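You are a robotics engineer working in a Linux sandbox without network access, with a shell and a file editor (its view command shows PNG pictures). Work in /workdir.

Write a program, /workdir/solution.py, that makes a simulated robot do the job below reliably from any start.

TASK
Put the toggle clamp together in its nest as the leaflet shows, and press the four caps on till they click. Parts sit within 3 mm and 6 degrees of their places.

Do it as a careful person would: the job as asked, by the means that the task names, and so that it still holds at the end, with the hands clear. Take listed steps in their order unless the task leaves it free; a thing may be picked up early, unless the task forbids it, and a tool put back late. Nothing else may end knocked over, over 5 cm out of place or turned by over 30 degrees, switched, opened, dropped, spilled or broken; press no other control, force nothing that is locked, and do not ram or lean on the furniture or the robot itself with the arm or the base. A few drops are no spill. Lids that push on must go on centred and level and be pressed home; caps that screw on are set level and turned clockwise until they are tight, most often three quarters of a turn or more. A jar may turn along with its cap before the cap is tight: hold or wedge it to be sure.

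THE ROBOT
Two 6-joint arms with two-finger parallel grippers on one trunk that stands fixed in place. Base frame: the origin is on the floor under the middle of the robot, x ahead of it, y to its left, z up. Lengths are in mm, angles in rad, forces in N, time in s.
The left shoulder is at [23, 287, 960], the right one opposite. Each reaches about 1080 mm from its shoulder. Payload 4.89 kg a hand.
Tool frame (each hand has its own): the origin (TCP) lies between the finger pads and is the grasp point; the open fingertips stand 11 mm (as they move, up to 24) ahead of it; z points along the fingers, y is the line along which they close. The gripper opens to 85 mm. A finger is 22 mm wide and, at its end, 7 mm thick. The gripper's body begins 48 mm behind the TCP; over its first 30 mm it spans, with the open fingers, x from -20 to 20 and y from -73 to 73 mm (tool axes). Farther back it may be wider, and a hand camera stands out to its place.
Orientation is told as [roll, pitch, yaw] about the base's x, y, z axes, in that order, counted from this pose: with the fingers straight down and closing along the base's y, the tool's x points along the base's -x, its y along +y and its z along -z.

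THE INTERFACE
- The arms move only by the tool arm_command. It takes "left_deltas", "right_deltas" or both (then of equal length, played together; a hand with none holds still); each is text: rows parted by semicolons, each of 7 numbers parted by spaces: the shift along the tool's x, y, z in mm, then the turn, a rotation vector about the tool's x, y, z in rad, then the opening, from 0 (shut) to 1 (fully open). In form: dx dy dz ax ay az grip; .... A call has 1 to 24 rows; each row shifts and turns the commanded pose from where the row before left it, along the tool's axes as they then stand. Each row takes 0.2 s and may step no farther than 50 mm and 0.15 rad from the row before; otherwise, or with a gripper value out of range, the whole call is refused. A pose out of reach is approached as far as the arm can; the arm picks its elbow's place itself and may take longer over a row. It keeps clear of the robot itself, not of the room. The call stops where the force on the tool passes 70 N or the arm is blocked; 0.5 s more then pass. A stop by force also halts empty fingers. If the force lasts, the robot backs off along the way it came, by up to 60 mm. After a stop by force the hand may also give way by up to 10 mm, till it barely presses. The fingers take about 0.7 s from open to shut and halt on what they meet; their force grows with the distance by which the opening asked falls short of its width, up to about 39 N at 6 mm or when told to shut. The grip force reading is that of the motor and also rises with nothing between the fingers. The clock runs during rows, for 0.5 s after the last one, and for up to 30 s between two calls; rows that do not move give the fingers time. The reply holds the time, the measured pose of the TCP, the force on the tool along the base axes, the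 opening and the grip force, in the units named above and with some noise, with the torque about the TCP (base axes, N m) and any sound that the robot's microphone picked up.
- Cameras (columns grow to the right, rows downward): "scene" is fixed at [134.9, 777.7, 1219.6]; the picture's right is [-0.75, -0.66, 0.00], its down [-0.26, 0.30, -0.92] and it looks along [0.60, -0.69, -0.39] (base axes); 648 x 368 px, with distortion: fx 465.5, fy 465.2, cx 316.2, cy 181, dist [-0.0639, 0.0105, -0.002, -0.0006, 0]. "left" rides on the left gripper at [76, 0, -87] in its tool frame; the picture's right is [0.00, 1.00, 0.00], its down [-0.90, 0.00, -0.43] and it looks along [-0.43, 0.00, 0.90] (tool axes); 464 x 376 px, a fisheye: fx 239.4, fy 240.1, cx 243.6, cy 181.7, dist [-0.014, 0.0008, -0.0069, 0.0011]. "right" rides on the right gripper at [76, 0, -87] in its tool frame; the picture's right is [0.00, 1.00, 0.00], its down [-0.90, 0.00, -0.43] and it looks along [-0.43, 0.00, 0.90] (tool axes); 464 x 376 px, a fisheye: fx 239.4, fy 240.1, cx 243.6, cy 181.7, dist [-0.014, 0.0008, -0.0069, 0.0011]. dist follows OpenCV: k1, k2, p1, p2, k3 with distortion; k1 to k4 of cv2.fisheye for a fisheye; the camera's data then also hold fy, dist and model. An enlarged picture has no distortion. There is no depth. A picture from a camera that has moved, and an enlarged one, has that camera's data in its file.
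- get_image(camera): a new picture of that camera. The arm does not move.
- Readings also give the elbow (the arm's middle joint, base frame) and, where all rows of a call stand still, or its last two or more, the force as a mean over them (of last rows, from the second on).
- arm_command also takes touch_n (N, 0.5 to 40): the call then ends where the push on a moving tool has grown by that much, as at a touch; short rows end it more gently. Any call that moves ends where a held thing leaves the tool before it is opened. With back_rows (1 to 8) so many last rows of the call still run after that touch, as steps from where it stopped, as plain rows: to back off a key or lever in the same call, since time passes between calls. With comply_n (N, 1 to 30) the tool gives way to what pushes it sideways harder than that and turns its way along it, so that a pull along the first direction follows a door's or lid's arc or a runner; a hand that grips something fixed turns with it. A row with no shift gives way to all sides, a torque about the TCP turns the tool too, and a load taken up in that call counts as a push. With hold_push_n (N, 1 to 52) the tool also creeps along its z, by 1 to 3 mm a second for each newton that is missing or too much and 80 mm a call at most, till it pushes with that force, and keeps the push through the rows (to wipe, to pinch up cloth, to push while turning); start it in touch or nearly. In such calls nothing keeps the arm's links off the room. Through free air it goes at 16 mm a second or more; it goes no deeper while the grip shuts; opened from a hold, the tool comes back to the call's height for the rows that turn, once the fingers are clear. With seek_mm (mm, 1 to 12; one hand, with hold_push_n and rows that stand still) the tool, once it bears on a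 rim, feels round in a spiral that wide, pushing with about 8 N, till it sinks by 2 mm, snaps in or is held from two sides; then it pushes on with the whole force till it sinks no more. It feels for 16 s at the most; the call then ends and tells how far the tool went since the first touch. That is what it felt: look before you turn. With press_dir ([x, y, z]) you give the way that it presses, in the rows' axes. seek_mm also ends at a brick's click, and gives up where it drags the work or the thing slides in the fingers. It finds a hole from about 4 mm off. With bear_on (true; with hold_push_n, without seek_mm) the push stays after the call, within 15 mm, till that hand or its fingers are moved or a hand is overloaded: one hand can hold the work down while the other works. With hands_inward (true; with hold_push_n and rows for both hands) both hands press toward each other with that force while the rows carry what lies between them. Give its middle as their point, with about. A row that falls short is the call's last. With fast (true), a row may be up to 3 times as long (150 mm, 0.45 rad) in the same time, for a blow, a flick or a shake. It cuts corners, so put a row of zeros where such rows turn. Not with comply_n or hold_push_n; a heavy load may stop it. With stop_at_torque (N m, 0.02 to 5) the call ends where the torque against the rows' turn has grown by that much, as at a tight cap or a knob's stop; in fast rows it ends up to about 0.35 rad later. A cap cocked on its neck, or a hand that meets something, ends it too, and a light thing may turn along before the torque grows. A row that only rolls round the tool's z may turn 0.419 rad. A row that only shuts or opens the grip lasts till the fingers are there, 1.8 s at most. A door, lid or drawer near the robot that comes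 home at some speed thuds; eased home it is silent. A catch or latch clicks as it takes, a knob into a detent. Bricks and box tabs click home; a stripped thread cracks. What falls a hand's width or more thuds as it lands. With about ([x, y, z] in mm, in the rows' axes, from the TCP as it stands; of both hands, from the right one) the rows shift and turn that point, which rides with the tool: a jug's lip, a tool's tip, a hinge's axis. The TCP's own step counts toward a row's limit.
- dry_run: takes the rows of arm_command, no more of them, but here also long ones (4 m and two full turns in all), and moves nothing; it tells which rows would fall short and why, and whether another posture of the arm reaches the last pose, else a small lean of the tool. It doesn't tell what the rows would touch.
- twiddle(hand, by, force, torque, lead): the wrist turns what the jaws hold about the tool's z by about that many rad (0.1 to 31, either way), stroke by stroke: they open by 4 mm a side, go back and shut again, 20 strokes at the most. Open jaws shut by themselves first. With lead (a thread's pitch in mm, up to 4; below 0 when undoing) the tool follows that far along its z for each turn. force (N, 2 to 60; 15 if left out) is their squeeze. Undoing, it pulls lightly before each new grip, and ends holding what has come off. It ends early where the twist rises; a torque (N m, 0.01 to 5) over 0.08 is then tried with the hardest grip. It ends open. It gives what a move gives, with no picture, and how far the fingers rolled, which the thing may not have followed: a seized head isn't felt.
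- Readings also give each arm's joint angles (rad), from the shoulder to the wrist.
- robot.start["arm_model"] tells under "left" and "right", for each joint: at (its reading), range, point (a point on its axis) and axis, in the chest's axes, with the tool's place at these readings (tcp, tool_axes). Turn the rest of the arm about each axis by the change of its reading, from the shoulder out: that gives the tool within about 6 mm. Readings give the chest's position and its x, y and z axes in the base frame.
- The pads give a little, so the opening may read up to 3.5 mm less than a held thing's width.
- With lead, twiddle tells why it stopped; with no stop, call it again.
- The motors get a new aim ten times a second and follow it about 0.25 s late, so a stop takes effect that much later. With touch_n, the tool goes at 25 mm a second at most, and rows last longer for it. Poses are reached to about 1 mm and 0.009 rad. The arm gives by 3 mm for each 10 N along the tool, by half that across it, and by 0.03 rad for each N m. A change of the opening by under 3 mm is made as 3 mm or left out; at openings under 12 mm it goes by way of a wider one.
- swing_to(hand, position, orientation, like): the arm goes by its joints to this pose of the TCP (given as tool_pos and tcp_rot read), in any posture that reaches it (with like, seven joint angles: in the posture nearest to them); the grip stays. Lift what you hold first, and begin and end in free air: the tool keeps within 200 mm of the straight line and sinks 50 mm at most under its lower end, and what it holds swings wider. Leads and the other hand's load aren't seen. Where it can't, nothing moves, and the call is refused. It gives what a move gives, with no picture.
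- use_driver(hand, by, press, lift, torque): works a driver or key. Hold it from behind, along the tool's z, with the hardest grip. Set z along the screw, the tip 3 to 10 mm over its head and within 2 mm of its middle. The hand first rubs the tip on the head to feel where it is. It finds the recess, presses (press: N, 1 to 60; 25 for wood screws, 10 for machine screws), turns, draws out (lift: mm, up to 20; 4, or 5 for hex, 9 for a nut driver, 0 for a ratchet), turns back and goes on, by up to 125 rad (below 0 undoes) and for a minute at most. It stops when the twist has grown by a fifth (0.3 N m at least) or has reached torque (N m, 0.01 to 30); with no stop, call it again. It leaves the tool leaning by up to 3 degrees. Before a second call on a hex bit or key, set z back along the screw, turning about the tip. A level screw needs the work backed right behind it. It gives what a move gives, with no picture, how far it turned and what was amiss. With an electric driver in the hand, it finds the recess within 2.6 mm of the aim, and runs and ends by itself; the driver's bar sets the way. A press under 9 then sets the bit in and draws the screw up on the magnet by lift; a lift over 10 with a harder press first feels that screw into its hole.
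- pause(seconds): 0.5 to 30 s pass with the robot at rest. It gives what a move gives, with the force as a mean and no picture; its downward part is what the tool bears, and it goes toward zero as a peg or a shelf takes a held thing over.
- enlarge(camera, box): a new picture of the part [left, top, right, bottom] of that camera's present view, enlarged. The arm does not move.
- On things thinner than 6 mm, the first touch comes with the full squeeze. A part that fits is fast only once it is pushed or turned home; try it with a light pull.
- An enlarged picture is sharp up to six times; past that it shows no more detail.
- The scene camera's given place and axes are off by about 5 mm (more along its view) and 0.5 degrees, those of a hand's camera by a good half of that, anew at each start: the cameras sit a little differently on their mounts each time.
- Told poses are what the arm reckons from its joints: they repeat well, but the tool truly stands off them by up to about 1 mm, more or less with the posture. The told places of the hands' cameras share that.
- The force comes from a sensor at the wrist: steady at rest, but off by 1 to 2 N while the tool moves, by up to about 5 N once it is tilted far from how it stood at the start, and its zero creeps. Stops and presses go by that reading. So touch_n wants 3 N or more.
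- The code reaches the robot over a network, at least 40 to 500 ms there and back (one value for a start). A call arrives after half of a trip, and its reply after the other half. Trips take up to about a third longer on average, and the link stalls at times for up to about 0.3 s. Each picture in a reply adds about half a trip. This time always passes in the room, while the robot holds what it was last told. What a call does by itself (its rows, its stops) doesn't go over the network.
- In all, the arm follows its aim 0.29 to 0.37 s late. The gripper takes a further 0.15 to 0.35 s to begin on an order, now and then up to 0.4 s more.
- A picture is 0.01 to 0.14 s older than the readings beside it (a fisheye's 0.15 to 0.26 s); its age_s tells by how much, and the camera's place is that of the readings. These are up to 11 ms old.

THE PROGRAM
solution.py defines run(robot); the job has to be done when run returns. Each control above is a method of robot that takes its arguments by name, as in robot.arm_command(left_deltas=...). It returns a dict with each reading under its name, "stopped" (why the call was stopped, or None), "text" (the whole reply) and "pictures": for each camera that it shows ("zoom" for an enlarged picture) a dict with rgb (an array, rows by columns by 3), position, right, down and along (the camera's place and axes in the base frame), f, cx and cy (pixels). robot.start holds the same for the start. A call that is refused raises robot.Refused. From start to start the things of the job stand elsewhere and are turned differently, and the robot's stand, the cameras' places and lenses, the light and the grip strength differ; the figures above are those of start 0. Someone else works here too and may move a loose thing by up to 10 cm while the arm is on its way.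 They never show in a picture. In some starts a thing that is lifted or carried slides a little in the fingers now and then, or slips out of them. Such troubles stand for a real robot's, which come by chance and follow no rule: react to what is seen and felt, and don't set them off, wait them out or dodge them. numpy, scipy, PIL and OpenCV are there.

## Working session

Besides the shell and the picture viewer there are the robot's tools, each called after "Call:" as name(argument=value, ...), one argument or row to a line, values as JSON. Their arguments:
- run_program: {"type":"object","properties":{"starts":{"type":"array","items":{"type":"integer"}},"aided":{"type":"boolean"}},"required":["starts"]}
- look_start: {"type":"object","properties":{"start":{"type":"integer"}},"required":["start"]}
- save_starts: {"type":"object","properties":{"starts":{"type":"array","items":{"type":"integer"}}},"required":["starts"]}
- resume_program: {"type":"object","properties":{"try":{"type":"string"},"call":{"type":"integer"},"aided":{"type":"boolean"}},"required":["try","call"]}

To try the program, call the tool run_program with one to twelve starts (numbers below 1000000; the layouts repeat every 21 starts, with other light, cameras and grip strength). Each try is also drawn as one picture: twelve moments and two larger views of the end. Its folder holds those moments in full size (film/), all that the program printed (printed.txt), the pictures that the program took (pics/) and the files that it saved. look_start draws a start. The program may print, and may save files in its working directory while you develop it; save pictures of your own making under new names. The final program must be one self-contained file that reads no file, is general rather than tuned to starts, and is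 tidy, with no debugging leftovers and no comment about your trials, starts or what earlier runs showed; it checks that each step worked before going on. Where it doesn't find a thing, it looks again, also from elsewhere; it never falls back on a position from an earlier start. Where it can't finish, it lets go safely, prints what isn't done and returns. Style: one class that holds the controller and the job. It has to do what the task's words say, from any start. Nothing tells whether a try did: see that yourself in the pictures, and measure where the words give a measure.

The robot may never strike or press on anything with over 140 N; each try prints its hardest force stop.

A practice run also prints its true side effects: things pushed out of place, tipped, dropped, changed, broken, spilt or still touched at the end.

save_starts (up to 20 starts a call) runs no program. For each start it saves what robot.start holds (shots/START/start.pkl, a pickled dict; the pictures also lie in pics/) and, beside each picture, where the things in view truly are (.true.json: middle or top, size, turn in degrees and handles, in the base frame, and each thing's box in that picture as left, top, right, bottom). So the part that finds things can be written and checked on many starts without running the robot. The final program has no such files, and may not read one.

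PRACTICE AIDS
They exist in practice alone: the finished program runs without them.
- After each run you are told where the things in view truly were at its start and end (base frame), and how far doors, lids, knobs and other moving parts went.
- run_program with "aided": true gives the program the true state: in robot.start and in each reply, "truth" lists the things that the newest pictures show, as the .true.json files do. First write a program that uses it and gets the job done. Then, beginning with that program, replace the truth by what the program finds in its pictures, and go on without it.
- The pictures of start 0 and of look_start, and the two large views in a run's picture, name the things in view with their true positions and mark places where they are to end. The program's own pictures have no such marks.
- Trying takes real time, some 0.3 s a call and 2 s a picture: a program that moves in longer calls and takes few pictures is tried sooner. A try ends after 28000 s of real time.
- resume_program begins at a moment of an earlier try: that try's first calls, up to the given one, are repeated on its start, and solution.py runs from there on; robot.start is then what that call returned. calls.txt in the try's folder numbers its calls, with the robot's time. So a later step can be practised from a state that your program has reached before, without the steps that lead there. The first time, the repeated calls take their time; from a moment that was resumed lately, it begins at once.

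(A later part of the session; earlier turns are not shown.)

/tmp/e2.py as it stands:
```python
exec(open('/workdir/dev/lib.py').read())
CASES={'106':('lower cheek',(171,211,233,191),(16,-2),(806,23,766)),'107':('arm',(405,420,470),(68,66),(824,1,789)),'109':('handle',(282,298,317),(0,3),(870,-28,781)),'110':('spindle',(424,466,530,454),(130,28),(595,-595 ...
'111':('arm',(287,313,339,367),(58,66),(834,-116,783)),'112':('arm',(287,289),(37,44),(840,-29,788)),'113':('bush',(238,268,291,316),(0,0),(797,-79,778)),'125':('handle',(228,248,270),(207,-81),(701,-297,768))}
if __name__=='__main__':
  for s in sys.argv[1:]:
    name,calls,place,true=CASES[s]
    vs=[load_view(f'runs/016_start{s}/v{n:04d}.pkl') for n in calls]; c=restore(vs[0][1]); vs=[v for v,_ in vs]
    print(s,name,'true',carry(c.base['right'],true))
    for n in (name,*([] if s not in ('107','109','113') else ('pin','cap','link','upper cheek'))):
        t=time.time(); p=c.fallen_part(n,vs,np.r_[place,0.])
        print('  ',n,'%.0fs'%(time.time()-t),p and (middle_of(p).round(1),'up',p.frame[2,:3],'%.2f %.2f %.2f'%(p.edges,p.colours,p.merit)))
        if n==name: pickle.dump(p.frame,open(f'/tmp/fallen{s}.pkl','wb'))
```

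```bash
cd /workdir; W=170 dev/lg 017_start123 425 470; cat dev/drop.py | head -80; cat dev/harness.py | head -120
```

```text
427 inserted [0.1 -1.8 1.3] [1.5, -0.3, -0.4]
431 seated arm [-0.6 -1.2 -0.7] [0.1 -0. 0.] 0.99
431 STEP link [-1. 33. 36.]
433 MOVE link right final cost 1.3 fall 0 from [437. 118. 12.] tilts [5, 5]
436 pinpoint [0. -0. 1.4] [-0.3 -0.1 0.1] 0.9 z 11.1
438 REPLY {'touch_n': 3} | stopped in row 19 (right hand): TOUCH; the commanded pose now lies on the row's line, as far along as the tool got
438 reached [-0.7 -0.7 -3.3]
440 picked 18.8
443 in hand [0.3 0.4 0.3] [-0.3 2. 0.] 0.99
445 REPLY {'touch_n': 5} | stopped in row 5 (right hand): TOUCH; the commanded pose now lies on the row's line, as far along as the tool got
445 LOST link [-1. 46. 75.] 0.0
445 INSERT FAILED [-0.4 0.9 13.4] [0.3, 0.5, 0.3]
448 STOCK - [] + [('cap', 16, 46, 8)]
456 FALLEN link near [-1. 51. 0.] None
456 pins [(True, 50, 66, 31, 0, 1.0), (True, 0, 0, 31, 0, 0.98), (True, -1, 33, 31, 0, 0.97), (True, 0, 68, 31, 0, 1.0)]
456 STEP link [-1. 33. 36.]
456 LOOK FOR {'bush': 1, 'link': -1}
459 STOCK - [('bush', -230, 56, 17)] + []
461 STOCK - [('upper cheek', -295, 78, 24)] + [('lower cheek', -294, 77, 9)]
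469 FALLEN upper cheek near [-230. 56. 17.] None
469 FALLEN link near [-230. 56. 17.] None
_plan = {}
_travel = ClampAssembler.travel
def _dropping_travel(self, hand, goal):
    k = len(STEPS) - len(self.steps_left())
    if self.held is None or not self.held.move.final or k not in _plan:
        return _travel(self, hand, goal)
    back = _plan.pop(k)
    other = HANDS[hand == "right"]
    if length((self.tool(other) - self.parking(other))[:3, 3]) > 20: self.send(other, self.route(other, self.parking(other))[:24])
    poses = self.route(hand, goal) + [goal]
    n = max([i for i, p in enumerate(poses) if length((p - goal)[:3, 3]) >= back] + [0])
    while n > 20: self.send(hand, poses[:18]); poses, n = poses[18:], n - 18
    poses = poses + [goal] * 3
    steps = inverse([self.base[hand] @ self.aim[hand], *poses[:-1]]) @ np.array(poses)
    rows = [(*s[:3, 3], *angles(s[:3, :3]), 0 if i < n else (self.held.width + 5) / FULL_GAP) for i, s in enumerate(steps[:24])]
    self.readings = self.robot.arm_command(**{f"{hand}_deltas": ";".join(" ".join(f"{v:.5f}" for v in row) for row in rows)})
    self.aim[hand] = inverse(self.base[hand]) @ self.tool(hand)
    self.stand(hand); self.stand(hand)
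    log('INJECTED DROP', self.held.name, round(back), self.opening(hand))
ClampAssembler.travel = _dropping_travel
_tumbles = set()
_pick = ClampAssembler.pick
def _tumbling_pick(self, move, views):
    k = len(STEPS) - len(self.steps_left())
    if not _pick(self, move, views): return False
    if k not in _tumbles or move.part.name != STEPS[k][0]: return True
    _tumbles.discard(k)
    hand, part = move.hand, self.held; tool = self.tool(hand)
    axis = (tool @ part.in_hand)[:3, 1 if part.name in ('link',) else 0] if part.name != 'spindle' else tool[:3, 1]
    for angle in np.array([1.1, -1.1, 0.9, -0.9, 0.6, -0.6, 0.3, -0.3]) * (0.5 if 'cheek' in part.name else 1):
        goal = self.above_with_load(pose(tool[:3, 3] - 60 * UP, turn(*angle * axis) @ tool[:3, :3]))
        joints, easy = self.joints(hand, goal[None])
        if easy[0] and self.arm_clearance(hand, joints, part.width)[0][0] > 10:
            self.slide(hand, goal); break
    self.set_gap(hand, min(85, part.width + 40)); self.stand(hand); self.set_gap(hand, 0)
    log('INJECTED TUMBLE', part.name, round(angle, 2), self.opening(hand))
    return self.kept(hand)
ClampAssembler.pick = _tumbling_pick
PLANS = {'[765.0, 451.0': ({11: 60}, (4, 8, 9)), '[909.0, 394.0': ({4: 50.161098425128756, 10: 40}, (9, 11)), '[774.0, 300.0': ({9: 35.4, 11: 94}, (16,)),
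         '[827.0, 490.0': ({8: 105, 14: 49}, (9,)), '[631.0, -371.0': ({16: 28}, (8, 11)), '[969.0, 325.0': ({9: 61, 12: 41}, (4,)),
         '[881.0, 404.0': ({9: 70, 16: 83}, (8,)), '[680.0, 143.0': ({6: 29.86, 14: 118}, (9, 10)), '[816.0, 492.0': ({4: 25, 8: 30, 13: 30}, ())}
def run(robot):
    text = str(robot.start.get('truth'))
    for key, (drops, tumbles) in PLANS.items():
        if key in text: _plan.update(drops); _tumbles.update(tumbles)
    log('PLAN', _plan, _tumbles)
    c = ClampAssembler(Counting(robot))
    try:
        c.run()
    except Exception:
        log('CRASH', traceback.format_exc()); print(traceback.format_exc()[-200:])
    log('END')
    dump('final', state(c, True))


# ================================================================ development harness
import pickle, time, traceback
np.set_printoptions(precision=2, suppress=True, linewidth=200)
_count = [0]
_t0 = time.process_time(); _w0 = time.time()
def log(*a):
    with open('log.txt', 'a') as f: print('[%d %.0f]' % (_count[0], time.time() - _w0), *a, file=f)
class Counting:
    def __init__(s, robot): s._r = robot; s.start = robot.start; s.Refused = robot.Refused
    def __getattr__(s, name):
        f = getattr(s._r, name)
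        def g(**kw):
            _count[0] += 1
            if _count[0] > 1000 or time.time() - _w0 > 3900: raise KeyError('too long')
            r = f(**kw)
            extra = [l for l in r['text'].split('\n') if l.strip() and not l.startswith(('left_', 'right_', 'chest', 't:', 'left joints', 'right joints', 'stops so far'))] if name == 'arm_command' else []
            if r.get('stopped') or extra:
                log('   REPLY', {k: v for k, v in kw.items() if 'deltas' not in k and k != 'press_dir'}, '|', ' / '.join(extra)[:400])
            return r
        return g
def dump(name, obj):
    with open(name + '.pkl', 'wb') as f: pickle.dump(obj, f)
def slim(view):
    return {k: v for k, v in vars(view).items() if k != 'smooth'}
def state(c, full=False):
    return dict(base=c.base, correction=c.correction, bench=c.bench, lost=list(c.lost), setbacks=list(c.setbacks), start_pictures=c.robot.start['pictures'] if full else None, hands={h: None for h in c.hands}, aim=dict(c.aim), clicks=c.clicks, bench_colour=dict(c.bench_colour), gap=dict(c.gap), mount=c.mount,
                leaflet=None if c.leaflet is None else c.leaflet.frame, readings={k: v for k, v in c.readings.items() if k not in ('pictures', 'arm_model')},
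                things=[{k: v for k, v in vars(t).items() if k not in ('form', 'move')} for t in c.things],
                held=None if c.held is None else {k: v for k, v in vars(c.held).items() if k not in ('form', 'move')})
_look = ClampAssembler.look
def _logged_look(self, *a, **k):
    view = _look(self, *a, **k)
    dump('v%04d' % _count[0], dict(view=slim(view), state=state(self)))
    return view
ClampAssembler.look = _logged_look
def wrap(name, before=None, after=None):
    inner = getattr(ClampAssembler, name)
    def outer(self, *a, **k):
        memo = before(self, *a, **k) if before else None
        r = inner(self, *a, **k)
        if after: after(self, memo, r, *a, **k)
        return r
    setattr(ClampAssembler, name, outer)
def diff(a, b, axes, form):
    return (axes.T @ (carry(b, form.middle) - carry(a, form.middle))).round(1), np.degrees(axes.T @ angles(b[:3, :3] @ a[:3, :3].T)).round(1)
_last = {}
_match = match
def match(thing, *a, **k):
    r = _match(thing, *a, **k); _last.update(share=round(float(r), 2), frame=thing.frame); return r
wrap('fit_part', lambda c, name, seat: (dump('s%04d' % _count[0], state(c, True)), log('STEP', name, seat[:3, 3])))
wrap('feel_bench', lambda c, h: inverse(c.base[h])[2, 3], lambda c, m, r, h: log('felt', h, '%.2f -> %.2f' % (m, inverse(c.base[h])[2, 3])))
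wrap('pick', lambda c, move, v: log('MOVE', move.part.name, move.hand, 'final' * move.final, 'cost %.1f' % move.cost, 'fall', move.fall, 'from', middle_of(move.part).round(), 'tilts',
     [round(np.degrees(np.arccos(-(f @ move.hold)[2, 2]))) for f in (move.source, move.goal)]), lambda c, m, r, move, v: log('picked' if r else 'PICK FAILED', c.opening(move.hand)))
wrap('pinpoint', lambda c, p, h, v: p.frame, lambda c, m, r, p, h, v: log('pinpoint' if r else 'PINPOINT FAILED', *diff(m, p.frame, np.eye(3), p.form), _last['share'], 'z %.1f' % p.frame[2, 3]))
wrap('reach_for', None, lambda c, m, r, move, v: log('reached' if r else 'REACH FAILED', (c.tool(move.hand) - move.part.frame @ move.hold)[:3, 3].round(1)))
wrap('check_hold', lambda c, h: c.held.in_hand, lambda c, m, r, h: log('in hand' if r else 'HOLD UNCLEAR', *diff(m, c.held.in_hand, np.eye(3), c.held.form), _last['share']))
wrap('insert', lambda c, h, g, e: g @ inverse(c.held.in_hand), lambda c, m, r, h, g, e: log('inserted' if r else 'INSERT FAILED', (c.tool(h) - m)[:3, 3].round(1), c.readings[f'{h}_wrist_force']))
wrap('press_cap', lambda c, h: c.tool(h), lambda c, m, r, h: log('clicked' if r else 'NO CLICK', (c.tool(h) - m)[:3, 3].round(1)))
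wrap('confirm', lambda c, p, h: p.frame, lambda c, m, r, p, h: log('seated' if r else 'NOT SEATED', p.name, *diff(m, _last['frame'], np.eye(3), p.form), _last['share']))
wrap('set_down', lambda c, h, g, f=0: c.held, lambda c, m, r, h, g, f=0: log('set down', m.name, middle_of(m).round(), 'off', (m.frame - g)[:3, 3].round(1)))
wrap('check_pins', None, lambda c, m, r: log('pins', [(t.fitted, *middle_of(t).round().astype(int).tolist(), round(np.degrees(np.arccos(min(1, t.frame[2, 2])))), round(float(getattr(t, 'edges', 0)), 2)) for t in c.things if t.name == 'pin']))
wrap('fallen_part', None, lambda c, m, r, n, v, p: log('FALLEN', n, 'near', p.round(), r and (middle_of(r).round(1), r.frame[2, :3].round(2), '%.2f %.2f %.2f' % (r.edges, r.colours, r.merit))))
wrap('arm_shift', None, lambda c, m, r: log('arm shift', r[:3, 3]))
wrap('attempt', None, lambda c, m, r, *t: r or log('TROUBLE', _trouble[-1:]))
_trouble = []
_print = print
def print(*a, **k):
    if 'file' not in k: _trouble.append(traceback.format_exc()[-900:])
    _print(*a, **k)
wrap('look_for', lambda c, e: e() or log('LOOK FOR', {n: c.spare(n) for n in GRIPS if c.spare(n)}))
wrap('survey', None, lambda c, m, r, *a: log('surveyed', stock(c)))
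wrap('kept', lambda c, h: c.held, lambda c, m, r, h: (m is not None and not r) and log('LOST', m.name, c.tool(h)[:3, 3].round(), c.opening(h)))
def stock(c): return [(t.name, *middle_of(t).round().astype(int).tolist()) for t in c.things]
def _changes(c, m, r, v):
    new = stock(c); near = lambda a, l: any(a[0] == b[0] and length(np.subtract(a[1:], b[1:])) < 5 for b in l)
    gone, came = [a for a in m if not near(a, new)], [a for a in new if not near(a, m)]
    if m and (gone or came): log('STOCK -', gone, '+', came)
wrap('review', lambda c, v: stock(c), _changes)
def revive(robot, path, count):
    st = pickle.load(open(path, 'rb'))
    r = Counting(robot); r.start = dict(st['readings'], pictures=st['start_pictures'])
    c = ClampAssembler(r); _count[0] = count
    for k in ('base', 'correction', 'bench', 'hands', 'bench_colour', 'gap', 'mount', 'lost', 'setbacks', 'aim', 'clicks'): setattr(c, k, st[k])
    c.leaflet = c.thing('leaflet', st['leaflet'])
    c.things = [SimpleNamespace(form=c.shapes[t['name']], **t) for t in st['things']]
    return c
```

```bash
cd /workdir; W=220 dev/lg 017_start105 255 365 | cut -c1-260; ls runs | tail -12; ls runs/017_start105 | head -20
```

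```text
259 FALLEN handle near [487. -106. 0.] (array([486.3, -81.4, 0.7]), array([0.01, -0.01, -1.]), '0.82 0.74 1.26')
259 pins [(True, 0, 0, 31, 0, 1.0), (True, -1, 33, 31, 0, 1.0), (True, 0, 68, 31, 0, 1.0), (True, 50, 66, 31, 0, 1.0)]
259 STEP handle [0. 0. 24.]
261 MOVE handle right cost 5.1 fall 0 from [486. -82. 1.] tilts [56, 62]
264 pinpoint [0.1 -0.2 -1.1] [0.3 -0.6 -0.] 0.93 z 6.9
266 reached [-0.5 -0.1 0.4]
268 picked 22.0
271 REPLY {'touch_n': 4.0} | stopped in row 19 (right hand): TOUCH; the commanded pose now lies on the row's line, as far along as the tool got
274 set down handle [49. -124. 60.] off [-0.6 -0.2 -0.3]
286 FALLEN handle near [49. -124. 60.] None
286 pins [(True, 0, 0, 31, 0, 1.0), (True, -1, 33, 31, 0, 1.0), (True, 0, 68, 31, 0, 1.0), (True, 50, 66, 31, 0, 1.0)]
286 STEP handle [0. 0. 24.]
286 LOOK FOR {'handle': -1}
310 surveyed [('rest', -345, 124, 4), ('board', 340, 55, 1), ('arm', -412, -101, -2), ('cap', 172, 108, 0), ('cap', 271, -159, -2), ('cap', 348, -94, -1), ('pin', 0, 0, 31), ('pin', -1, 33, 31), ('pin', 0, 68, 31), ('pin
312 STOCK - [('link', 411, 110, 12)] + []
320 FALLEN handle near [386. 11. 0.] None
320 FALLEN link near [386. 11. 0.] None
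321 REPLY {} | heard: thud / stopped in row 1 (right hand): the held thing left the tool; the commanded pose is now the measured one
321 TROUBLE [' 1435, in look_for\n self.find_lost()\n ~~~~~~~~~~~~~~^^\n File "solution.py", line 1404, in find_lost\n self.review([self.overlook(place)])\n ~~~~~~~~~~~~~^^^^^^^\n File "solution.py", line 1324, in overlo
344 STOCK - [('cap', 348, -94, -2)] + [('handle', 380, -77, 6), ('link', 410, 111, 11), ('cap', 376, -124, -1)]
344 surveyed [('rest', -345, 125, 4), ('board', 339, 55, 1), ('arm', -412, -101, -2), ('cap', 172, 108, 0), ('cap', 270, -158, -1), ('pin', 0, 0, 31), ('pin', -1, 33, 31), ('pin', 0, 68, 31), ('pin', 50, 66, 31), ('lower
344 STEP handle [0. 0. 24.]
350 STOCK - [] + [('bush', 395, 104, 16)]
350 MOVE handle right final cost 1.4 fall 0 from [379. -77. 6.] tilts [1, 0]
354 pinpoint [0.1 -0.1 0.] [0.3 0.8 0.2] 0.98 z 0.1
356 reached [0.1 0.3 0.9]
358 REPLY {} | stopped in row 8 (right hand): the held thing left the tool; the commanded pose is now the measured one
358 LOST handle [420. -30. 109.] 0.0
358 PICK FAILED 0.0
360 STOCK - [] + [('handle', 407, -103, 1)]
360 pins [(True, 0, 0, 31, 0, 1.0), (True, -1, 33, 31, 0, 1.0), (True, 0, 68, 31, 0, 1.0), (True, 50, 66, 31, 0, 1.0)]
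360 STEP handle [0. 0. 24.]
362 MOVE handle right cost 1.3 fall 0 from [407. -103. 1.] tilts [1, 0]
365 pinpoint [-0. -0.1 0.1] [0.3 -0. 0.] 0.96 z -4.5
016_start123
016_start125
017_start105
017_start106
017_start107
017_start109
017_start110
017_start111
017_start112
017_start113
017_start123
017_start125
calls.txt
film
film.png
final.pkl
log.txt
pics
printed.txt
s0059.pkl
s0078.pkl
s0096.pkl
s0114.pkl
s0132.pkl
s0156.pkl
s0177.pkl
s0197.pkl
s0217.pkl
s0236.pkl
s0259.pkl
s0286.pkl
s0344.pkl
```

```bash
cd /workdir; grep -E "INSERT FAILED|NO CLICK|HOLD UNCLEAR|NOT SEATED" runs/01[0-7]*/log.txt | cut -c1-170; echo; grep -c "inserted" runs/01[0-7]*/log.txt | awk -F: '{s+=$2} END {print s}'
```

```text
runs/011_start21/log.txt:[315 148] NOT SEATED upper cheek [ 0.6 -1.4  2.3] [ 8.9  8.1 -0.3] 0.8
runs/011_start21/log.txt:[340 171] NOT SEATED upper cheek [ 1.9 -0.7  3. ] [ 9.3 10.2  0.4] 0.83
runs/011_start21/log.txt:[365 193] NOT SEATED upper cheek [ 0.5 -1.   2.7] [ 8.7  8.4 -0.4] 0.8
runs/011_start21/log.txt:[390 215] NOT SEATED upper cheek [ 1.1 -1.3  2.8] [ 8.5  9.6 -0. ] 0.85
runs/011_start21/log.txt:[415 231] NOT SEATED upper cheek [ 1.1 -1.4  2.7] [ 9.   8.8 -0. ] 0.86
runs/011_start23/log.txt:[322 171] NOT SEATED upper cheek [ 0.1 -0.8  0.7] [ 2.8  2.9 -0.1] 0.89
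runs/011_start27/log.txt:[321 167] NOT SEATED upper cheek [ 0.4 -1.1  2.5] [ 7.   6.8 -0.3] 0.75
runs/011_start27/log.txt:[346 197] NOT SEATED upper cheek [ 0.9 -1.6  3. ] [ 7.3  8.  -0. ] 0.84
runs/011_start27/log.txt:[371 227] NOT SEATED upper cheek [ 0.7 -1.5  2.8] [ 7.4  7.7 -0.1] 0.83
runs/011_start27/log.txt:[396 258] NOT SEATED upper cheek [ 1.6 -0.5  2.9] [ 7.3  8.2 -0.1] 0.86
runs/011_start27/log.txt:[421 283] NOT SEATED upper cheek [ 0.9 -1.4  3.2] [7.1 8.3 0.1] 0.87
runs/011_start27/log.txt:[446 299] NOT SEATED upper cheek [ 1.7 -0.5  2.9] [7.5 8.3 0.1] 0.87
runs/011_start27/log.txt:[471 331] NOT SEATED upper cheek [ 1.4 -0.5  3.1] [ 7.7  8.6 -0.1] 0.86
runs/011_start27/log.txt:[496 357] NOT SEATED upper cheek [ 1.3 -1.2  3.2] [7.6 8.3 0.1] 0.84
runs/011_start27/log.txt:[521 387] NOT SEATED upper cheek [ 1.7 -0.9  3.3] [7.7 8.6 0.1] 0.86
runs/011_start27/log.txt:[546 405] NOT SEATED upper cheek [ 1.4 -0.4  2.2] [ 5.5  6.3 -0.1] 0.86
runs/011_start27/log.txt:[663 442] INSERT FAILED [-0.5  0.1  6.6] [-0.5, -0.1, 0.8]
runs/011_start37/log.txt:[416 320] NOT SEATED upper cheek [ 1.  -1.   2.7] [8.7 9.5 0.1] 0.88
runs/011_start37/log.txt:[441 335] NOT SEATED upper cheek [ 1.2 -0.7  2.5] [8.6 9.5 0.4] 0.88
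runs/011_start37/log.txt:[466 361] NOT SEATED upper cheek [ 0.7 -0.7  2.6] [8.2 9.2 0.2] 0.85
runs/011_start37/log.txt:[491 375] NOT SEATED upper cheek [ 1.3 -0.7  2.5] [ 9.1 10.1  0.1] 0.87
runs/011_start37/log.txt:[516 396] NOT SEATED upper cheek [ 1.6 -0.9  1.7] [9.6 9.9 0.6] 0.77
runs/011_start37/log.txt:[541 412] NOT SEATED upper cheek [ 1.5 -0.8  2.8] [8.6 9.1 0.4] 0.89
runs/011_start37/log.txt:[566 427] NOT SEATED upper cheek [ 1.  -0.9  2.4] [8.4 9.1 0.3] 0.88
runs/011_start37/log.txt:[591 442] NOT SEATED upper cheek [ 1.1 -1.   2.7] [8.7 9.7 0.1] 0.89
runs/011_start37/log.txt:[708 475] INSERT FAILED [-1.1 -0.4  5.3] [-0.9, 0.1, 1.5]
runs/011_start37/log.txt:[715 476] INSERT FAILED [1.1 2.7 7.8] [-1.0, 2.4, -0.2]
runs/011_start37/log.txt:[737 482] INSERT FAILED [-1.1 -0.1  3.9] [-1.1, 0.0, 0.3]
runs/011_start39/log.txt:[308 153] NOT SEATED upper cheek [ 1.4 -0.3  2.7] [7.6 8.8 0.1] 0.91
runs/011_start39/log.txt:[333 166] NOT SEATED upper cheek [ 1.5 -0.5  2.9] [8.2 9.1 0. ] 0.9
runs/011_start39/log.txt:[358 187] NOT SEATED upper cheek [ 1.  -1.   2.8] [ 7.4  8.6 -0. ] 0.87
runs/011_start39/log.txt:[383 202] NOT SEATED upper cheek [ 1.2 -0.8  2.9] [8.5 9.5 0.1] 0.89
runs/011_start39/log.txt:[408 229] NOT SEATED upper cheek [ 0.8 -1.5  2.6] [ 8.1  7.9 -0.2] 0.82
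runs/011_start39/log.txt:[433 248] NOT SEATED upper cheek [ 1.1 -0.8  2.7] [7.7 8.7 0. ] 0.89
runs/011_start39/log.txt:[458 265] NOT SEATED upper cheek [ 1.1 -0.9  3.1] [ 8.3  9.1 -0.1] 0.88
runs/011_start39/log.txt:[483 283] NOT SEATED upper cheek [ 1.7 -0.8  3.2] [8.  8.8 0.1] 0.86
runs/011_start39/log.txt:[508 298] NOT SEATED upper cheek [ 1.8 -1.2  3.1] [8.1 8.8 0.1] 0.87
runs/011_start39/log.txt:[533 313] NOT SEATED upper cheek [ 1.1 -1.   3. ] [ 8.1  8.9 -0.2] 0.92
runs/011_start39/log.txt:[558 334] NOT SEATED upper cheek [ 0.9 -1.2  2.5] [ 7.2  7.7 -0.1] 0.86
runs/011_start39/log.txt:[583 356] NOT SEATED upper cheek [ 0.6 -0.7  1.9] [ 5.5  6.4 -0.1] 0.85
runs/011_start39/log.txt:[608 377] NOT SEATED upper cheek [ 1.  -0.7  2.6] [7.8 8.9 0.1] 0.88
runs/011_start39/log.txt:[633 396] NOT SEATED upper cheek [ 1.3 -0.9  3.3] [8.1 8.8 0. ] 0.86
runs/011_start39/log.txt:[658 418] NOT SEATED upper cheek [ 1.1 -0.8  3.2] [ 8.2  8.9 -0.1] 0.87
runs/012_start50/log.txt:[163 102] HOLD UNCLEAR [0. 0. 0.] [0. 0. 0.] 0.29
runs/013_start66/log.txt:[300 133] NOT SEATED arm [-0.5 -1.9 -0.4] [ 0.3 -0.1 -1.1] 0.97
runs/013_start75/log.txt:[306 163] INSERT FAILED [-2.2  1.4 12.8] [0.3, 0.3, 1.3]
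runs/013_start79/log.txt:[316 128] NOT SEATED arm [-0.2 -2.1  0.1] [ 0.1  0.  -2.9] 0.94
runs/013_start80/log.txt:[161 103] INSERT FAILED [-0.9 -1.7  5.2] [-3.0, -1.5, 9.4]
runs/013_start80/log.txt:[168 103] INSERT FAILED [-2.3  2.   4.9] [0.4, 2.5, 6.9]
runs/013_start82/log.txt:[422 157] INSERT FAILED [ 0.3 -2.6 12.3] [0.0, 0.7, -0.7]
runs/014_start102/log.txt:[393 171] INSERT FAILED [ 1.4 -1.5 10.2] [2.3, 0.0, 6.0]
runs/014_start102/log.txt:[400 171] INSERT FAILED [ 1.   2.1 10.4] [-1.9, 2.4, 7.4]
runs/014_start102/log.txt:[422 185] INSERT FAILED [ 1.5  3.8 11. ] [-2.5, 1.8, 7.0]
runs/014_start102/log.txt:[429 185] INSERT FAILED [ 2.6  0.8 11.1] [0.0, 2.9, 6.8]
runs/014_start102/log.txt:[451 199] INSERT FAILED [ 0.5 -2.3 10.5] [1.9, 0.5, 7.0]
runs/014_start102/log.txt:[458 199] INSERT FAILED [ 1.2 -1.3 10.6] [2.1, 0.1, 8.0]
runs/014_start102/log.txt:[480 212] INSERT FAILED [1.6 2.7 9.8] [-1.7, 1.8, 8.8]
runs/014_start102/log.txt:[487 212] INSERT FAILED [ 2.4  1.6 10.1] [0.7, 3.7, 8.4]
runs/014_start102/log.txt:[509 227] INSERT FAILED [ 0.1  2.7 10.4] [-0.9, 1.7, 7.1]
runs/014_start102/log.txt:[516 228] INSERT FAILED [ 1.1  1.5 10.8] [-1.4, 1.6, 7.8]
runs/014_start102/log.txt:[538 245] INSERT FAILED [ 1.9 -0.3 10.5] [1.5, 0.0, 7.2]
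runs/014_start102/log.txt:[545 245] INSERT FAILED [ 1.6 -2.1 10.3] [3.8, -0.2, 8.2]
runs/014_start102/log.txt:[567 262] INSERT FAILED [ 1.2 -1.2 10.9] [1.9, -0.5, 6.0]
runs/014_start102/log.txt:[574 262] INSERT FAILED [ 1.8  1.  11. ] [0.4, 2.5, 7.8]
runs/014_start102/log.txt:[596 287] INSERT FAILED [ 0.6 -1.3 10.6] [2.0, -0.1, 6.9]
runs/014_start102/log.txt:[603 287] INSERT FAILED [ 1.2 -1.9 10.6] [3.3, -0.1, 8.5]
runs/014_start102/log.txt:[625 319] INSERT FAILED [ 2.2  0.8 10.1] [-0.7, 3.6, 7.2]
runs/014_start102/log.txt:[632 319] INSERT FAILED [ 1.3 -1.8  9.8] [1.6, 0.2, 7.7]
runs/014_start102/log.txt:[654 353] INSERT FAILED [ 1.7 -1.1 10.5] [2.9, 0.6, 8.2]
runs/014_start102/log.txt:[661 353] INSERT FAILED [ 1.4  2.8 10.4] [-2.0, 2.8, 8.0]
runs/014_start102/log.txt:[683 387] INSERT FAILED [ 1.3  3.  10.8] [-1.7, 3.0, 7.2]
runs/014_start102/log.txt:[690 387] INSERT FAILED [ 1.4 -1.5 10.9] [3.4, 0.1, 8.3]
runs/014_start102/log.txt:[714 423] INSERT FAILED [ 0.3 -1.3 11.4] [1.3, -2.1, 7.2]
runs/014_start102/log.txt:[721 423] INSERT FAILED [ 0.4 -1.  11.4] [1.5, -1.7, 7.6]
runs/014_start102/log.txt:[745 458] INSERT FAILED [ 2.9  1.5 10.6] [0.1, 4.1, 7.4]
runs/014_start102/log.txt:[752 458] INSERT FAILED [ 0.9 -2.1 10.8] [3.2, 1.2, 6.4]
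runs/014_start102/log.txt:[776 489] INSERT FAILED [ 2.   0.5 11.3] [0.1, 1.7, 7.9]
runs/014_start102/log.txt:[783 489] INSERT FAILED [ 1.2 -1.2 11.5] [1.4, 0.6, 7.0]
runs/014_start102/log.txt:[805 529] INSERT FAILED [ 0.6 -1.2 11.6] [1.0, -0.2, 7.0]
runs/014_start102/log.txt:[812 529] INSERT FAILED [ 1.8  0.4 11.5] [-1.0, 2.2, 5.9]
runs/014_start102/log.txt:[862 586] INSERT FAILED [ 1.5 -1.8 11.4] [3.3, 0.5, 7.9]
runs/014_start102/log.txt:[869 587] INSERT FAILED [ 0.4 -0.8 11. ] [2.5, 1.3, 8.0]
runs/014_start102/log.txt:[891 621] INSERT FAILED [ 0.  -2.2 11.3] [2.8, 1.4, 7.2]
runs/014_start102/log.txt:[898 621] INSERT FAILED [ 0.6 -2.  11.3] [2.3, 0.9, 5.8]
runs/014_start102/log.txt:[922 659] INSERT FAILED [ 1.9 -0.2 10.6] [-0.8, 1.3, 7.3]
runs/014_start102/log.txt:[929 660] INSERT FAILED [ 0.1 -1.  10.2] [1.5, -1.4, 7.1]
runs/014_start102/log.txt:[951 698] INSERT FAILED [ 1.4 -1.  10. ] [0.7, 0.0, 7.3]
runs/014_start102/log.txt:[958 698] INSERT FAILED [ 1.6  1.5 10. ] [-1.4, 2.1, 7.3]
runs/014_start102/log.txt:[981 734] INSERT FAILED [ 0.9 -1.6 10.4] [2.1, 1.6, 5.6]
runs/014_start102/log.txt:[988 734] INSERT FAILED [-0.2  3.1 10.1] [-1.5, 1.6, 7.1]
runs/014_start102/log.txt:[1013 767] INSERT FAILED [ 0.5 -1.2 10. ] [0.9, -0.9, 7.1]
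runs/014_start102/log.txt:[1020 768] INSERT FAILED [ 0.6 -1.4 10. ] [1.6, -1.5, 8.3]
runs/014_start102/log.txt:[1043 808] INSERT FAILED [ 0.3 -1.1 10. ] [1.5, 0.2, 8.1]
runs/014_start102/log.txt:[1050 808] INSERT FAILED [2.  0.3 9.8] [-1.0, 1.3, 9.7]
runs/014_start102/log.txt:[1074 848] INSERT FAILED [ 2.3  1.3 10.3] [0.5, 3.0, 5.7]
runs/014_start102/log.txt:[1081 848] INSERT FAILED [ 1.6 -2.1 10.7] [3.3, -0.1, 6.3]
runs/014_start102/log.txt:[1103 885] INSERT FAILED [ 0.1  1.7 10.6] [-0.2, 2.1, 7.0]
runs/014_start102/log.txt:[1110 885] INSERT FAILED [ 1.6 -2.6 10.8] [3.4, -0.6, 5.2]
runs/014_start102/log.txt:[1133 921] INSERT FAILED [ 0.7 -1.5 10.5] [2.7, 1.0, 7.0]
runs/014_start102/log.txt:[1140 921] INSERT FAILED [ 2.5 -0.1 10.6] [1.6, 2.0, 8.1]
runs/014_start102/log.txt:[1162 960] INSERT FAILED [ 1.  -1.8 10.2] [3.5, 0.4, 7.2]
runs/014_start102/log.txt:[1169 961] INSERT FAILED [2.2 1.4 9.6] [1.9, 2.0, 5.9]
runs/014_start102/log.txt:[1191 1000] INSERT FAILED [ 2.9  1.2 10.9] [1.3, 2.2, 6.7]
runs/014_start102/log.txt:[1198 1000] INSERT FAILED [ 1.   0.3 11. ] [1.3, 2.3, 6.0]
runs/014_start102/log.txt:[1220 1039] INSERT FAILED [ 2.5  0.6 10.9] [2.0, 2.7, 6.9]
runs/014_start102/log.txt:[1227 1040] INSERT FAILED [ 3.   1.1 10.8] [1.8, 3.0, 6.4]
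runs/014_start102/log.txt:[1249 1079] INSERT FAILED [ 3.   0.8 11.1] [2.3, 3.3, 6.7]
runs/014_start102/log.txt:[1256 1079] INSERT FAILED [-0.5  2.9 11.2] [0.0, 2.2, 7.0]
runs/014_start102/log.txt:[1278 1119] INSERT FAILED [ 2.5  0.8 10.8] [3.4, 3.7, 8.2]
runs/014_start102/log.txt:[1285 1119] INSERT FAILED [ 0.6 -1.5 10.8] [4.9, 1.7, 8.6]
runs/014_start102/log.txt:[1337 1176] INSERT FAILED [ 1.4 -0.5 10.6] [3.6, -0.9, 6.6]
runs/014_start102/log.txt:[1344 1176] INSERT FAILED [ 0.9 -1.1 10.7] [4.2, -1.3, 6.9]
runs/014_start102/log.txt:[1382 1265] INSERT FAILED [ 2.6  0.8 11.3] [-0.7, 1.6, 7.6]
runs/014_start102/log.txt:[1389 1266] INSERT FAILED [ 1.7 -1.4 12.8] [0.5, -0.7, 8.9]
runs/014_start102/log.txt:[1411 1312] INSERT FAILED [ 0.2 -2.3 11.3] [2.2, -0.9, 8.7]
runs/014_start102/log.txt:[1418 1312] INSERT FAILED [ 2.3  1.2 11.1] [0.2, 0.1, 8.3]
runs/014_start102/log.txt:[1440 1356] INSERT FAILED [ 0.6 -2.2 10.9] [0.4, -1.7, 9.3]
runs/014_start102/log.txt:[1447 1356] INSERT FAILED [ 2.5  1.2 10.9] [-1.9, -0.4, 8.9]
runs/014_start102/log.txt:[1470 1398] INSERT FAILED [ 1.3 -2.1 10.1] [4.4, 1.3, 6.1]
runs/014_start102/log.txt:[1477 1399] INSERT FAILED [ 2.3 -2.4  9.8] [5.2, 1.7, 6.7]
runs/014_start102/log.txt:[1499 1441] INSERT FAILED [ 2.4 -1.7 10.6] [3.4, 0.0, 5.8]
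runs/014_start102/log.txt:[1506 1441] INSERT FAILED [ 1.3 -1.9 10.4] [3.1, -0.8, 6.8]
runs/014_start102/log.txt:[1528 1484] INSERT FAILED [ 2.4  0.4 10.8] [1.9, 2.9, 6.4]
runs/014_start102/log.txt:[1535 1484] INSERT FAILED [ 2.2 -1.8 10.8] [3.9, -0.4, 7.5]
runs/014_start102/log.txt:[1558 1525] INSERT FAILED [-1.6  1.1  9.6] [-3.9, -1.5, 7.8]
runs/014_start102/log.txt:[1565 1526] INSERT FAILED [2.1 1.3 9.9] [-2.2, 2.8, 7.1]
runs/014_start102/log.txt:[1588 1562] INSERT FAILED [ 2.2 -1.5  9.8] [-0.2, -0.8, 8.4]
runs/014_start102/log.txt:[1595 1563] INSERT FAILED [2.7 1.4 9.7] [-1.8, 1.6, 9.2]
runs/014_start102/log.txt:[1620 1604] INSERT FAILED [ 0.6 -1.7  9.6] [3.5, -0.7, 7.7]
runs/014_start102/log.txt:[1627 1604] INSERT FAILED [ 1.1 -1.8  9.2] [3.5, -0.3, 6.4]
runs/014_start102/log.txt:[1650 1642] INSERT FAILED [ 0.8 -0.9 10.5] [3.5, -1.1, 6.6]
runs/014_start102/log.txt:[1657 1643] INSERT FAILED [ 3.   1.7 10. ] [1.6, 2.0, 6.8]
runs/014_start102/log.txt:[1679 1684] INSERT FAILED [0.8 3.5 9.4] [0.5, 0.9, 6.8]
runs/014_start102/log.txt:[1686 1684] INSERT FAILED [ 0.8 -1.7  9.9] [2.3, -0.7, 5.8]
runs/014_start102/log.txt:[1709 1724] INSERT FAILED [ 1.3 -2.2 10.5] [3.0, -0.2, 6.1]
runs/014_start102/log.txt:[1716 1724] INSERT FAILED [ 1.6 -1.  10.2] [3.0, 0.0, 5.3]
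runs/014_start102/log.txt:[1739 1763] INSERT FAILED [ 0.7  2.  10.2] [0.1, 2.5, 7.4]
runs/014_start102/log.txt:[1746 1763] INSERT FAILED [ 0.5  3.  10.3] [0.6, 3.3, 7.7]
runs/014_start104/log.txt:[472 399] INSERT FAILED [-0.6 -2.3  4.5] [3.6, 1.9, 1.5]
runs/014_start104/log.txt:[556 414] INSERT FAILED [ 2.6  2.  10.8] [0.9, 3.8, 4.4]
runs/014_start104/log.txt:[564 414] INSERT FAILED [-1.4 -0.7  8.7] [-0.7, 3.1, 6.2]
runs/014_start104/log.txt:[599 418] NOT SEATED handle [-4.  -2.2  1.5] [ 9.3 -3.7 -4.2] 0.92
runs/014_start104/log.txt:[637 460] NOT SEATED handle [-0.6  0.3  2.7] [ 5.8 -3.8 -1.6] 0.78
runs/014_start104/log.txt:[661 484] NOT SEATED handle [1.4 4.3 3. ] [ 2.6 -4.8 -0.1] 0.97
runs/014_start104/log.txt:[683 506] INSERT FAILED [0.7 0.9 5.3] [0.7, 2.1, 4.1]
runs/014_start104/log.txt:[691 506] INSERT FAILED [ 1.5 -3.2  5.6] [0.2, 1.6, 4.7]
runs/014_start104/log.txt:[726 527] NOT SEATED handle [2.2 0.3 1.6] [10.6 -4.3  0.2] 0.9
runs/014_start104/log.txt:[751 568] NOT SEATED handle [ 0.1 -1.9 -4.7] [-8.3 -6.8  2.7] 0.31
runs/014_start104/log.txt:[781 624] NOT SEATED handle [ 1.4 -0.4  1.7] [ 8.7 -3.5  0.5] 0.82
runs/014_start104/log.txt:[809 652] NOT SEATED handle [ 2.2 -0.9  1.6] [ 9.6 -3.5 -0.2] 0.89
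runs/014_start104/log.txt:[854 691] NOT SEATED arm [-0.8  0.   3.4] [-5.6  4.1  0.3] 0.98
runs/014_start104/log.txt:[878 711] NOT SEATED arm [-1.1  0.6  2.9] [-5.5  4.   0.5] 0.96
runs/014_start104/log.txt:[927 852] INSERT FAILED [ 1.6 -1.2  3.6] [2.0, 1.4, -0.4]
runs/014_start104/log.txt:[935 852] INSERT FAILED [ 3.2 -1.5  4.1] [2.7, 1.6, -0.6]
runs/014_start104/log.txt:[986 911] NOT SEATED link [-0.2  0.4  3.3] [ 5.8  1.7 -0.4] 0.97
runs/014_start104/log.txt:[1011 939] NOT SEATED link [-1.8 -2.5  0.8] [-0.  -0.7 -0.5] 0.88
runs/014_start104/log.txt:[1110 1161] NO CLICK [-0.2  0.7 -2.8]
runs/014_start104/log.txt:[1146 1249] NO CLICK [ 0.3  1.3 -3.5]
runs/014_start104/log.txt:[1170 1292] NO CLICK [-0.9  1.7 -5.8]
runs/014_start104/log.txt:[1199 1343] NOT SEATED cap [ 0.1 -1.   7.2] [5.2 2.4 0. ] 0.97
runs/014_start104/log.txt:[1228 1448] NO CLICK [-0.4  1.7 -7.9]
runs/014_start104/log.txt:[1269 1473] INSERT FAILED [-0.2 -1.7  8.7] [-0.5, 1.0, 0.7]
runs/014_start104/log.txt:[1625 3231] NOT SEATED spindle [-0.9 -1.2  5.6] [ 5.7 -2.2  0.3] 0.84
runs/014_start104/log.txt:[1661 3255] INSERT FAILED [-0.  -2.   3.6] [-0.1, -0.4, 0.7]
runs/014_start104/log.txt:[1683 3257] NOT SEATED spindle [ 0.7 -2.6  1.4] [1.2 0.3 0. ] 0.89
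runs/014_start104/log.txt:[1707 3282] NOT SEATED spindle [ 4.2  4.4 -2.2] [-3.4 -5.6 -2.1] 0.84
runs/015_start104/log.txt:[264 53] NOT SEATED pin [-0.2  0.4 -0.1] [0.3 0.3 0. ] 0.44
runs/016_start107/log.txt:[193 715] INSERT FAILED [-2.   0.7 14.6] [1.7, 2.7, 7.1]
runs/016_start107/log.txt:[200 756] INSERT FAILED [-0.8  1.9 14.2] [-2.5, 5.1, 9.7]
runs/017_start123/log.txt:[445 1554] INSERT FAILED [-0.4  0.9 13.4] [0.3, 0.5, 0.3]

825
```

```bash
cd /workdir; W=200 dev/lg 017_start105 495 545 | cut -c1-220; echo; W=200 dev/lg 017_start106 435 490 | cut -c1-220; echo;  W=200 dev/lg 017_start113 335 350 | cut -c1-220; cat dev/show.py; cat dev/lib.py; cat /tmp/e4.py
```

```text
495 INJECTED DROP upper cheek 60 0.0
495 LOST upper cheek [31. -17. 109.] 0.0
498 STOCK - [] + [('lower cheek', -58, 102, -5)]
506 FALLEN upper cheek near [25. 30. 0.] None
506 pins [(True, 0, 0, 31, 0, 1.0), (True, -1, 33, 31, 0, 1.0), (True, 0, 68, 31, 0, 1.0), (True, 50, 66, 31, 0, 1.0)]
506 STEP upper cheek [0. 0. 36.]
506 LOOK FOR {'lower cheek': 1, 'upper cheek': -1}
510 STOCK - [('lower cheek', -58, 102, -5)] + [('upper cheek', -58, 103, 9)]
514 TROUBLE ['Traceback (most recent call last):\n File "solution.py", line 1852, in attempt\n task()\n ~~~~^^\n File "solution.py", line 1816, in assemble\n mishaps = 0 if self.fit_part(name, self.ar
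536 STOCK - [] + [('cap', 26, 58, 8)]
536 surveyed [('rest', -345, 125, 4), ('board', 339, 56, 1), ('cap', 172, 108, 1), ('pin', 0, 0, 31), ('pin', -1, 33, 31), ('pin', 0, 68, 31), ('pin', 50, 66, 31), ('lower cheek', 25, 30, 14), ('link'
536 STEP upper cheek [0. 0. 36.]
540 STOCK - [('cap', 26, 58, 8)] + []
542 TROUBLE ['Traceback (most recent call last):\n File "solution.py", line 1852, in attempt\n task()\n ~~~~^^\n File "solution.py", line 1816, in assemble\n mishaps = 0 if self.fit_part(name, self.ar
543 END

435 INJECTED DROP link 40 0.0
435 LOST link [-0. 49. 107.] 0.0
438 STOCK - [] + [('link', 46, 87, 1)]
446 FALLEN link near [-0. 51. 0.] None
446 pins [(True, 0, 0, 31, 0, 1.0), (True, -1, 33, 31, 0, 1.0), (True, 0, 68, 31, 0, 1.0), (True, 50, 66, 31, 0, 1.0)]
446 STEP link [-1. 33. 36.]
446 LOOK FOR {'bush': 1, 'link': -1}
449 STOCK - [('bush', -182, 34, 21)] + []
451 STOCK - [('upper cheek', -234, 76, 25)] + [('lower cheek', -234, 76, 9)]
459 FALLEN upper cheek near [-185. 36. 21.] None
459 FALLEN link near [-185. 36. 21.] None
482 STOCK - [('lower cheek', -234, 76, 9)] + [('upper cheek', -234, 76, 25), ('link', 46, 87, 2)]
482 surveyed [('board', 315, 41, 2), ('rest', -293, 83, 4), ('cap', 460, 21, -1), ('cap', 52, 176, -1), ('cap', 265, 216, -1), ('cap', 50, -89, -1), ('pin', 0, 0, 31), ('pin', -1, 33, 31), ('pin', 0, 
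485 TROUBLE ['Traceback (most recent call last):\n File "solution.py", line 1852, in attempt\n task()\n ~~~~^^\n File "solution.py", line 1816, in assemble\n mishaps = 0 if self.fit_part(name, self.ar

335 reached [-0.5 1.4 -4.4]
337 picked 18.7
341 INJECTED TUMBLE link 1.1 0.0
341 LOST link [418. 91. 127.] 0.0
343 STOCK - [] + [('link', 463, 84, -6)]
343 pins [(True, 0, 0, 31, 0, 1.0), (True, -1, 33, 31, 0, 1.0), (True, 0, 68, 31, 0, 1.0), (True, 50, 66, 31, 0, 1.0)]
343 STEP link [-1. 33. 36.]
345 TROUBLE ['Traceback (most recent call last):\n File "solution.py", line 1852, in attempt\n task()\n ~~~~^^\n File "solution.py", line 1816, in assemble\n mishaps = 0 if self.fit_part(name, self.ar
exec(open('/workdir/dev/lib.py').read())
# show.py RUN:call ... : pictures with the known things and the gripper's pads drawn on
ims=[]; S=float(sys.argv[1]); cols=int(sys.argv[2])
for a in sys.argv[3:]:
    r,n=a.split(':'); v,st=load_view(f'/workdir/runs/{r}/v{int(n):04d}.pkl'); c=restore(st)
    th=[t for t in c.things+([c.held] if c.held else []) if visible(v,carry(t.frame,t.form.sparse)).any()]
    im=overlay(v,th,S)
    for b in gripper_boxes(v.gap)[[0,4]]:
        for u in project(v,carry(v.tool,np.array([(x,y,b[1,2]) for x in np.linspace(-11,11,12) for y in b[:,1]]+[(11,y,z) for y in b[:,1] for z in np.linspace(*b[:,2],19)]))):
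            cv2.circle(im,tuple(np.int32((u+.5)*S*16-8)),12,(255,0,0),-1,cv2.LINE_AA,4)
    ims.append(im)
grid(ims,cols,'/tmp/m.png')
import pickle,glob,time,json,sys
from PIL import Image
exec(compile(''.join(open(f).read() for f in sorted(glob.glob('/workdir/src/*.py'))),'src','exec'))
np.set_printoptions(precision=2,suppress=True,linewidth=200)
def overlay(view,things,S=1,cols=None):
    im=cv2.resize(view.rgb,None,fx=S,fy=S,interpolation=cv2.INTER_CUBIC)
    for t in things:
        p,_=seen_outline(view,t)
        for u in project(view,p): cv2.circle(im,tuple(np.int32((u+.5)*S*16-8)),8,(0,255,0),-1,cv2.LINE_AA,4)
    return im
def grid(ims,cols,out,scale=1):
    if scale!=1: ims=[cv2.resize(i,None,fx=scale,fy=scale,interpolation=cv2.INTER_AREA) for i in ims]
    h=max(i.shape[0] for i in ims);w=max(i.shape[1] for i in ims);rows=(len(ims)+cols-1)//cols
    M=np.zeros((rows*h,cols*w,3),np.uint8)
    for k,i in enumerate(ims): M[k//cols*h:k//cols*h+i.shape[0],k%cols*w:k%cols*w+i.shape[1]]=i
    Image.fromarray(M).save(out)
def yaw_of(T): return np.degrees(np.arctan2(T[1,0],T[0,0]))
def restore(st, start=None):
    c=ClampAssembler.__new__(ClampAssembler)
    global _SH
    if '_SH' not in globals(): _SH=build_shapes()
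    c.shapes=_SH; c.robot=SimpleNamespace(start=start)
    for k in ('base','correction','bench','hands','bench_colour','gap','mount','readings'): setattr(c,k,st[k])
    c.setbacks=st.get('setbacks',[]); c.nest=c.thing('nest',np.eye(4)); c.leaflet=c.thing('leaflet',st['leaflet'])
    def th(t): return SimpleNamespace(form=c.shapes[t['name']],**{'extra':False,'fallen':False,**t})
    c.things=[th(t) for t in st['things']]; c.held=st['held'] and th(st['held'])
    return c
def load_view(f):
    d=pickle.load(open(f,'rb')); v=SimpleNamespace(**d['view']); v.smooth=cv2.GaussianBlur(np.float32(v.rgb),(0,0),0.7)
    return v,d['state']
def load_run(r):
    vs=[load_view(f)[0] for f in sorted(glob.glob(f'/workdir/runs/{r}/v*.pkl'))]
    c=restore(pickle.load(open(f'/workdir/runs/{r}/final.pkl','rb')))
    for v in vs: c.locate(v)
    return c,vs
NAMES={'pivot pin':'pin','push cap':'cap','bronze bush':'bush','clamp arm':'arm','clamp handle':'handle','clamp spindle':'spindle','toggle link':'link','lower base cheek':'lower cheek','upper base cheek':'upper cheek'}
def truth(s,c):
    seen={}
    for cam in ('scene','left','right'):
        for t in json.load(open(f'/workdir/shots/{s}/pics/000_{cam}.true.json'))['things']:
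            if t['name'] in NAMES: seen[(t['name'],tuple(t['centre']))]=SimpleNamespace(name=NAMES[t['name']],centre=carry(c.base['right'],t['centre']),tilt=t['tilt'],yaw=t['yaw'])
    return list(seen.values())
def load_things(c,r):
    c.things=[SimpleNamespace(form=c.shapes[t['name']],**{'set_aside':False,**t}) for t in pickle.load(open(f'/workdir/runs/{r}/things.pkl','rb'))]
def ortho_local(view,frame,z,x0,x1,y0,y1,ppm,step=10):
    x,y=np.meshgrid(np.arange(x0,x1,1/ppm),np.arange(y1,y0,-1/ppm))
    im=cv2.remap(view.rgb,*np.moveaxis(np.float32(project(view,carry(frame,np.stack([x,y,0*x+z],-1)))),-1,0),cv2.INTER_CUBIC)
    o=im.copy()
    for v in range(-300,301,step):
        X=int(round((v-x0)*ppm));Y=int(round((y1-v)*ppm))
        cv2.line(o,(X,0),(X,2000),(0,255,255),1);cv2.line(o,(0,Y),(2000,Y),(0,255,255),1)
    im=cv2.addWeighted(im,.7,o,.3,0)
    for v in range(-300,301,2*step):
        cv2.putText(im,str(v),(int((v-x0)*ppm)+1,10),0,.35,(0,0,255),1);cv2.putText(im,str(v),(1,int((y1-v)*ppm)-1),0,.35,(0,0,255),1)
    return im
def old_views(c,run,names,hand):
    out=[]
    for n in names:
        p=list(pickle.load(open(f'/workdir/runs/{run}/{n}.pkl','rb'))['pictures'].values())[0]
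        v=c.view_of(p,hand); v.gap=85; c.balance(v); out.append(v)
    return out
exec(open('/workdir/dev/lib.py').read()); exec(open('/tmp/e2.py').read().split('\n',1)[1].split('if __name__')[0])
for s in sys.argv[1:]:
    name,calls,place,true=CASES[s]
    v,st=load_view(f'runs/016_start{s}/v{calls[0]:04d}.pkl'); c=restore(st)
    p=c.thing(name,pickle.load(open(f'/tmp/fallen{s}.pkl','rb'))); p.fallen=True; c.things.append(p)
    seat=next(se for n,se in c.steps_left() if n==name)
    t=time.time()
    part,m=c.next_move(name,seat,True)
    print('   %.0fs'%(time.time()-t),m and (m.part.name,m.hand,m.final,round(m.cost,1),m.width,m.hold[:3,3].round(),'tilts',[round(np.degrees(np.arccos(-(f@m.hold)[2,2]))) for f in (m.source,m.goal)],'banks',[round(np.degrees(np.arcsin((f@m.hold)[2,1]))) for f in (m.source,m.goal)],'up',m.goal[2,:3]))
```

```bash
cd /workdir; export OMP_NUM_THREADS=1 OPENBLAS_NUM_THREADS=1; ls runs/017_start105/v05[01]* runs/017_start106/v04[3-8]* runs/017_start113/v034*; python dev/show.py 0.8 3 017_start105:512 017_start105:514 017_start106:440 017_start106:485 017_start113:343 017_start113:345
```

```text
runs/017_start105/v0500.pkl
runs/017_start105/v0502.pkl
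runs/017_start105/v0504.pkl
runs/017_start105/v0506.pkl
runs/017_start105/v0508.pkl
runs/017_start105/v0510.pkl
runs/017_start105/v0512.pkl
runs/017_start105/v0514.pkl
runs/017_start105/v0516.pkl
runs/017_start105/v0518.pkl
runs/017_start106/v0438.pkl
runs/017_start106/v0440.pkl
runs/017_start106/v0442.pkl
runs/017_start106/v0444.pkl
runs/017_start106/v0446.pkl
runs/017_start106/v0449.pkl
runs/017_start106/v0451.pkl
runs/017_start106/v0453.pkl
runs/017_start106/v0455.pkl
runs/017_start106/v0457.pkl
runs/017_start106/v0459.pkl
runs/017_start106/v0461.pkl
runs/017_start106/v0463.pkl
runs/017_start106/v0465.pkl
runs/017_start106/v0467.pkl
runs/017_start106/v0470.pkl
runs/017_start106/v0473.pkl
runs/017_start106/v0476.pkl
runs/017_start106/v0478.pkl
runs/017_start106/v0480.pkl
runs/017_start106/v0482.pkl
runs/017_start106/v0485.pkl
runs/017_start106/v0487.pkl
runs/017_start106/v0489.pkl
runs/017_start113/v0343.pkl
runs/017_start113/v0345.pkl
runs/017_start113/v0348.pkl
```

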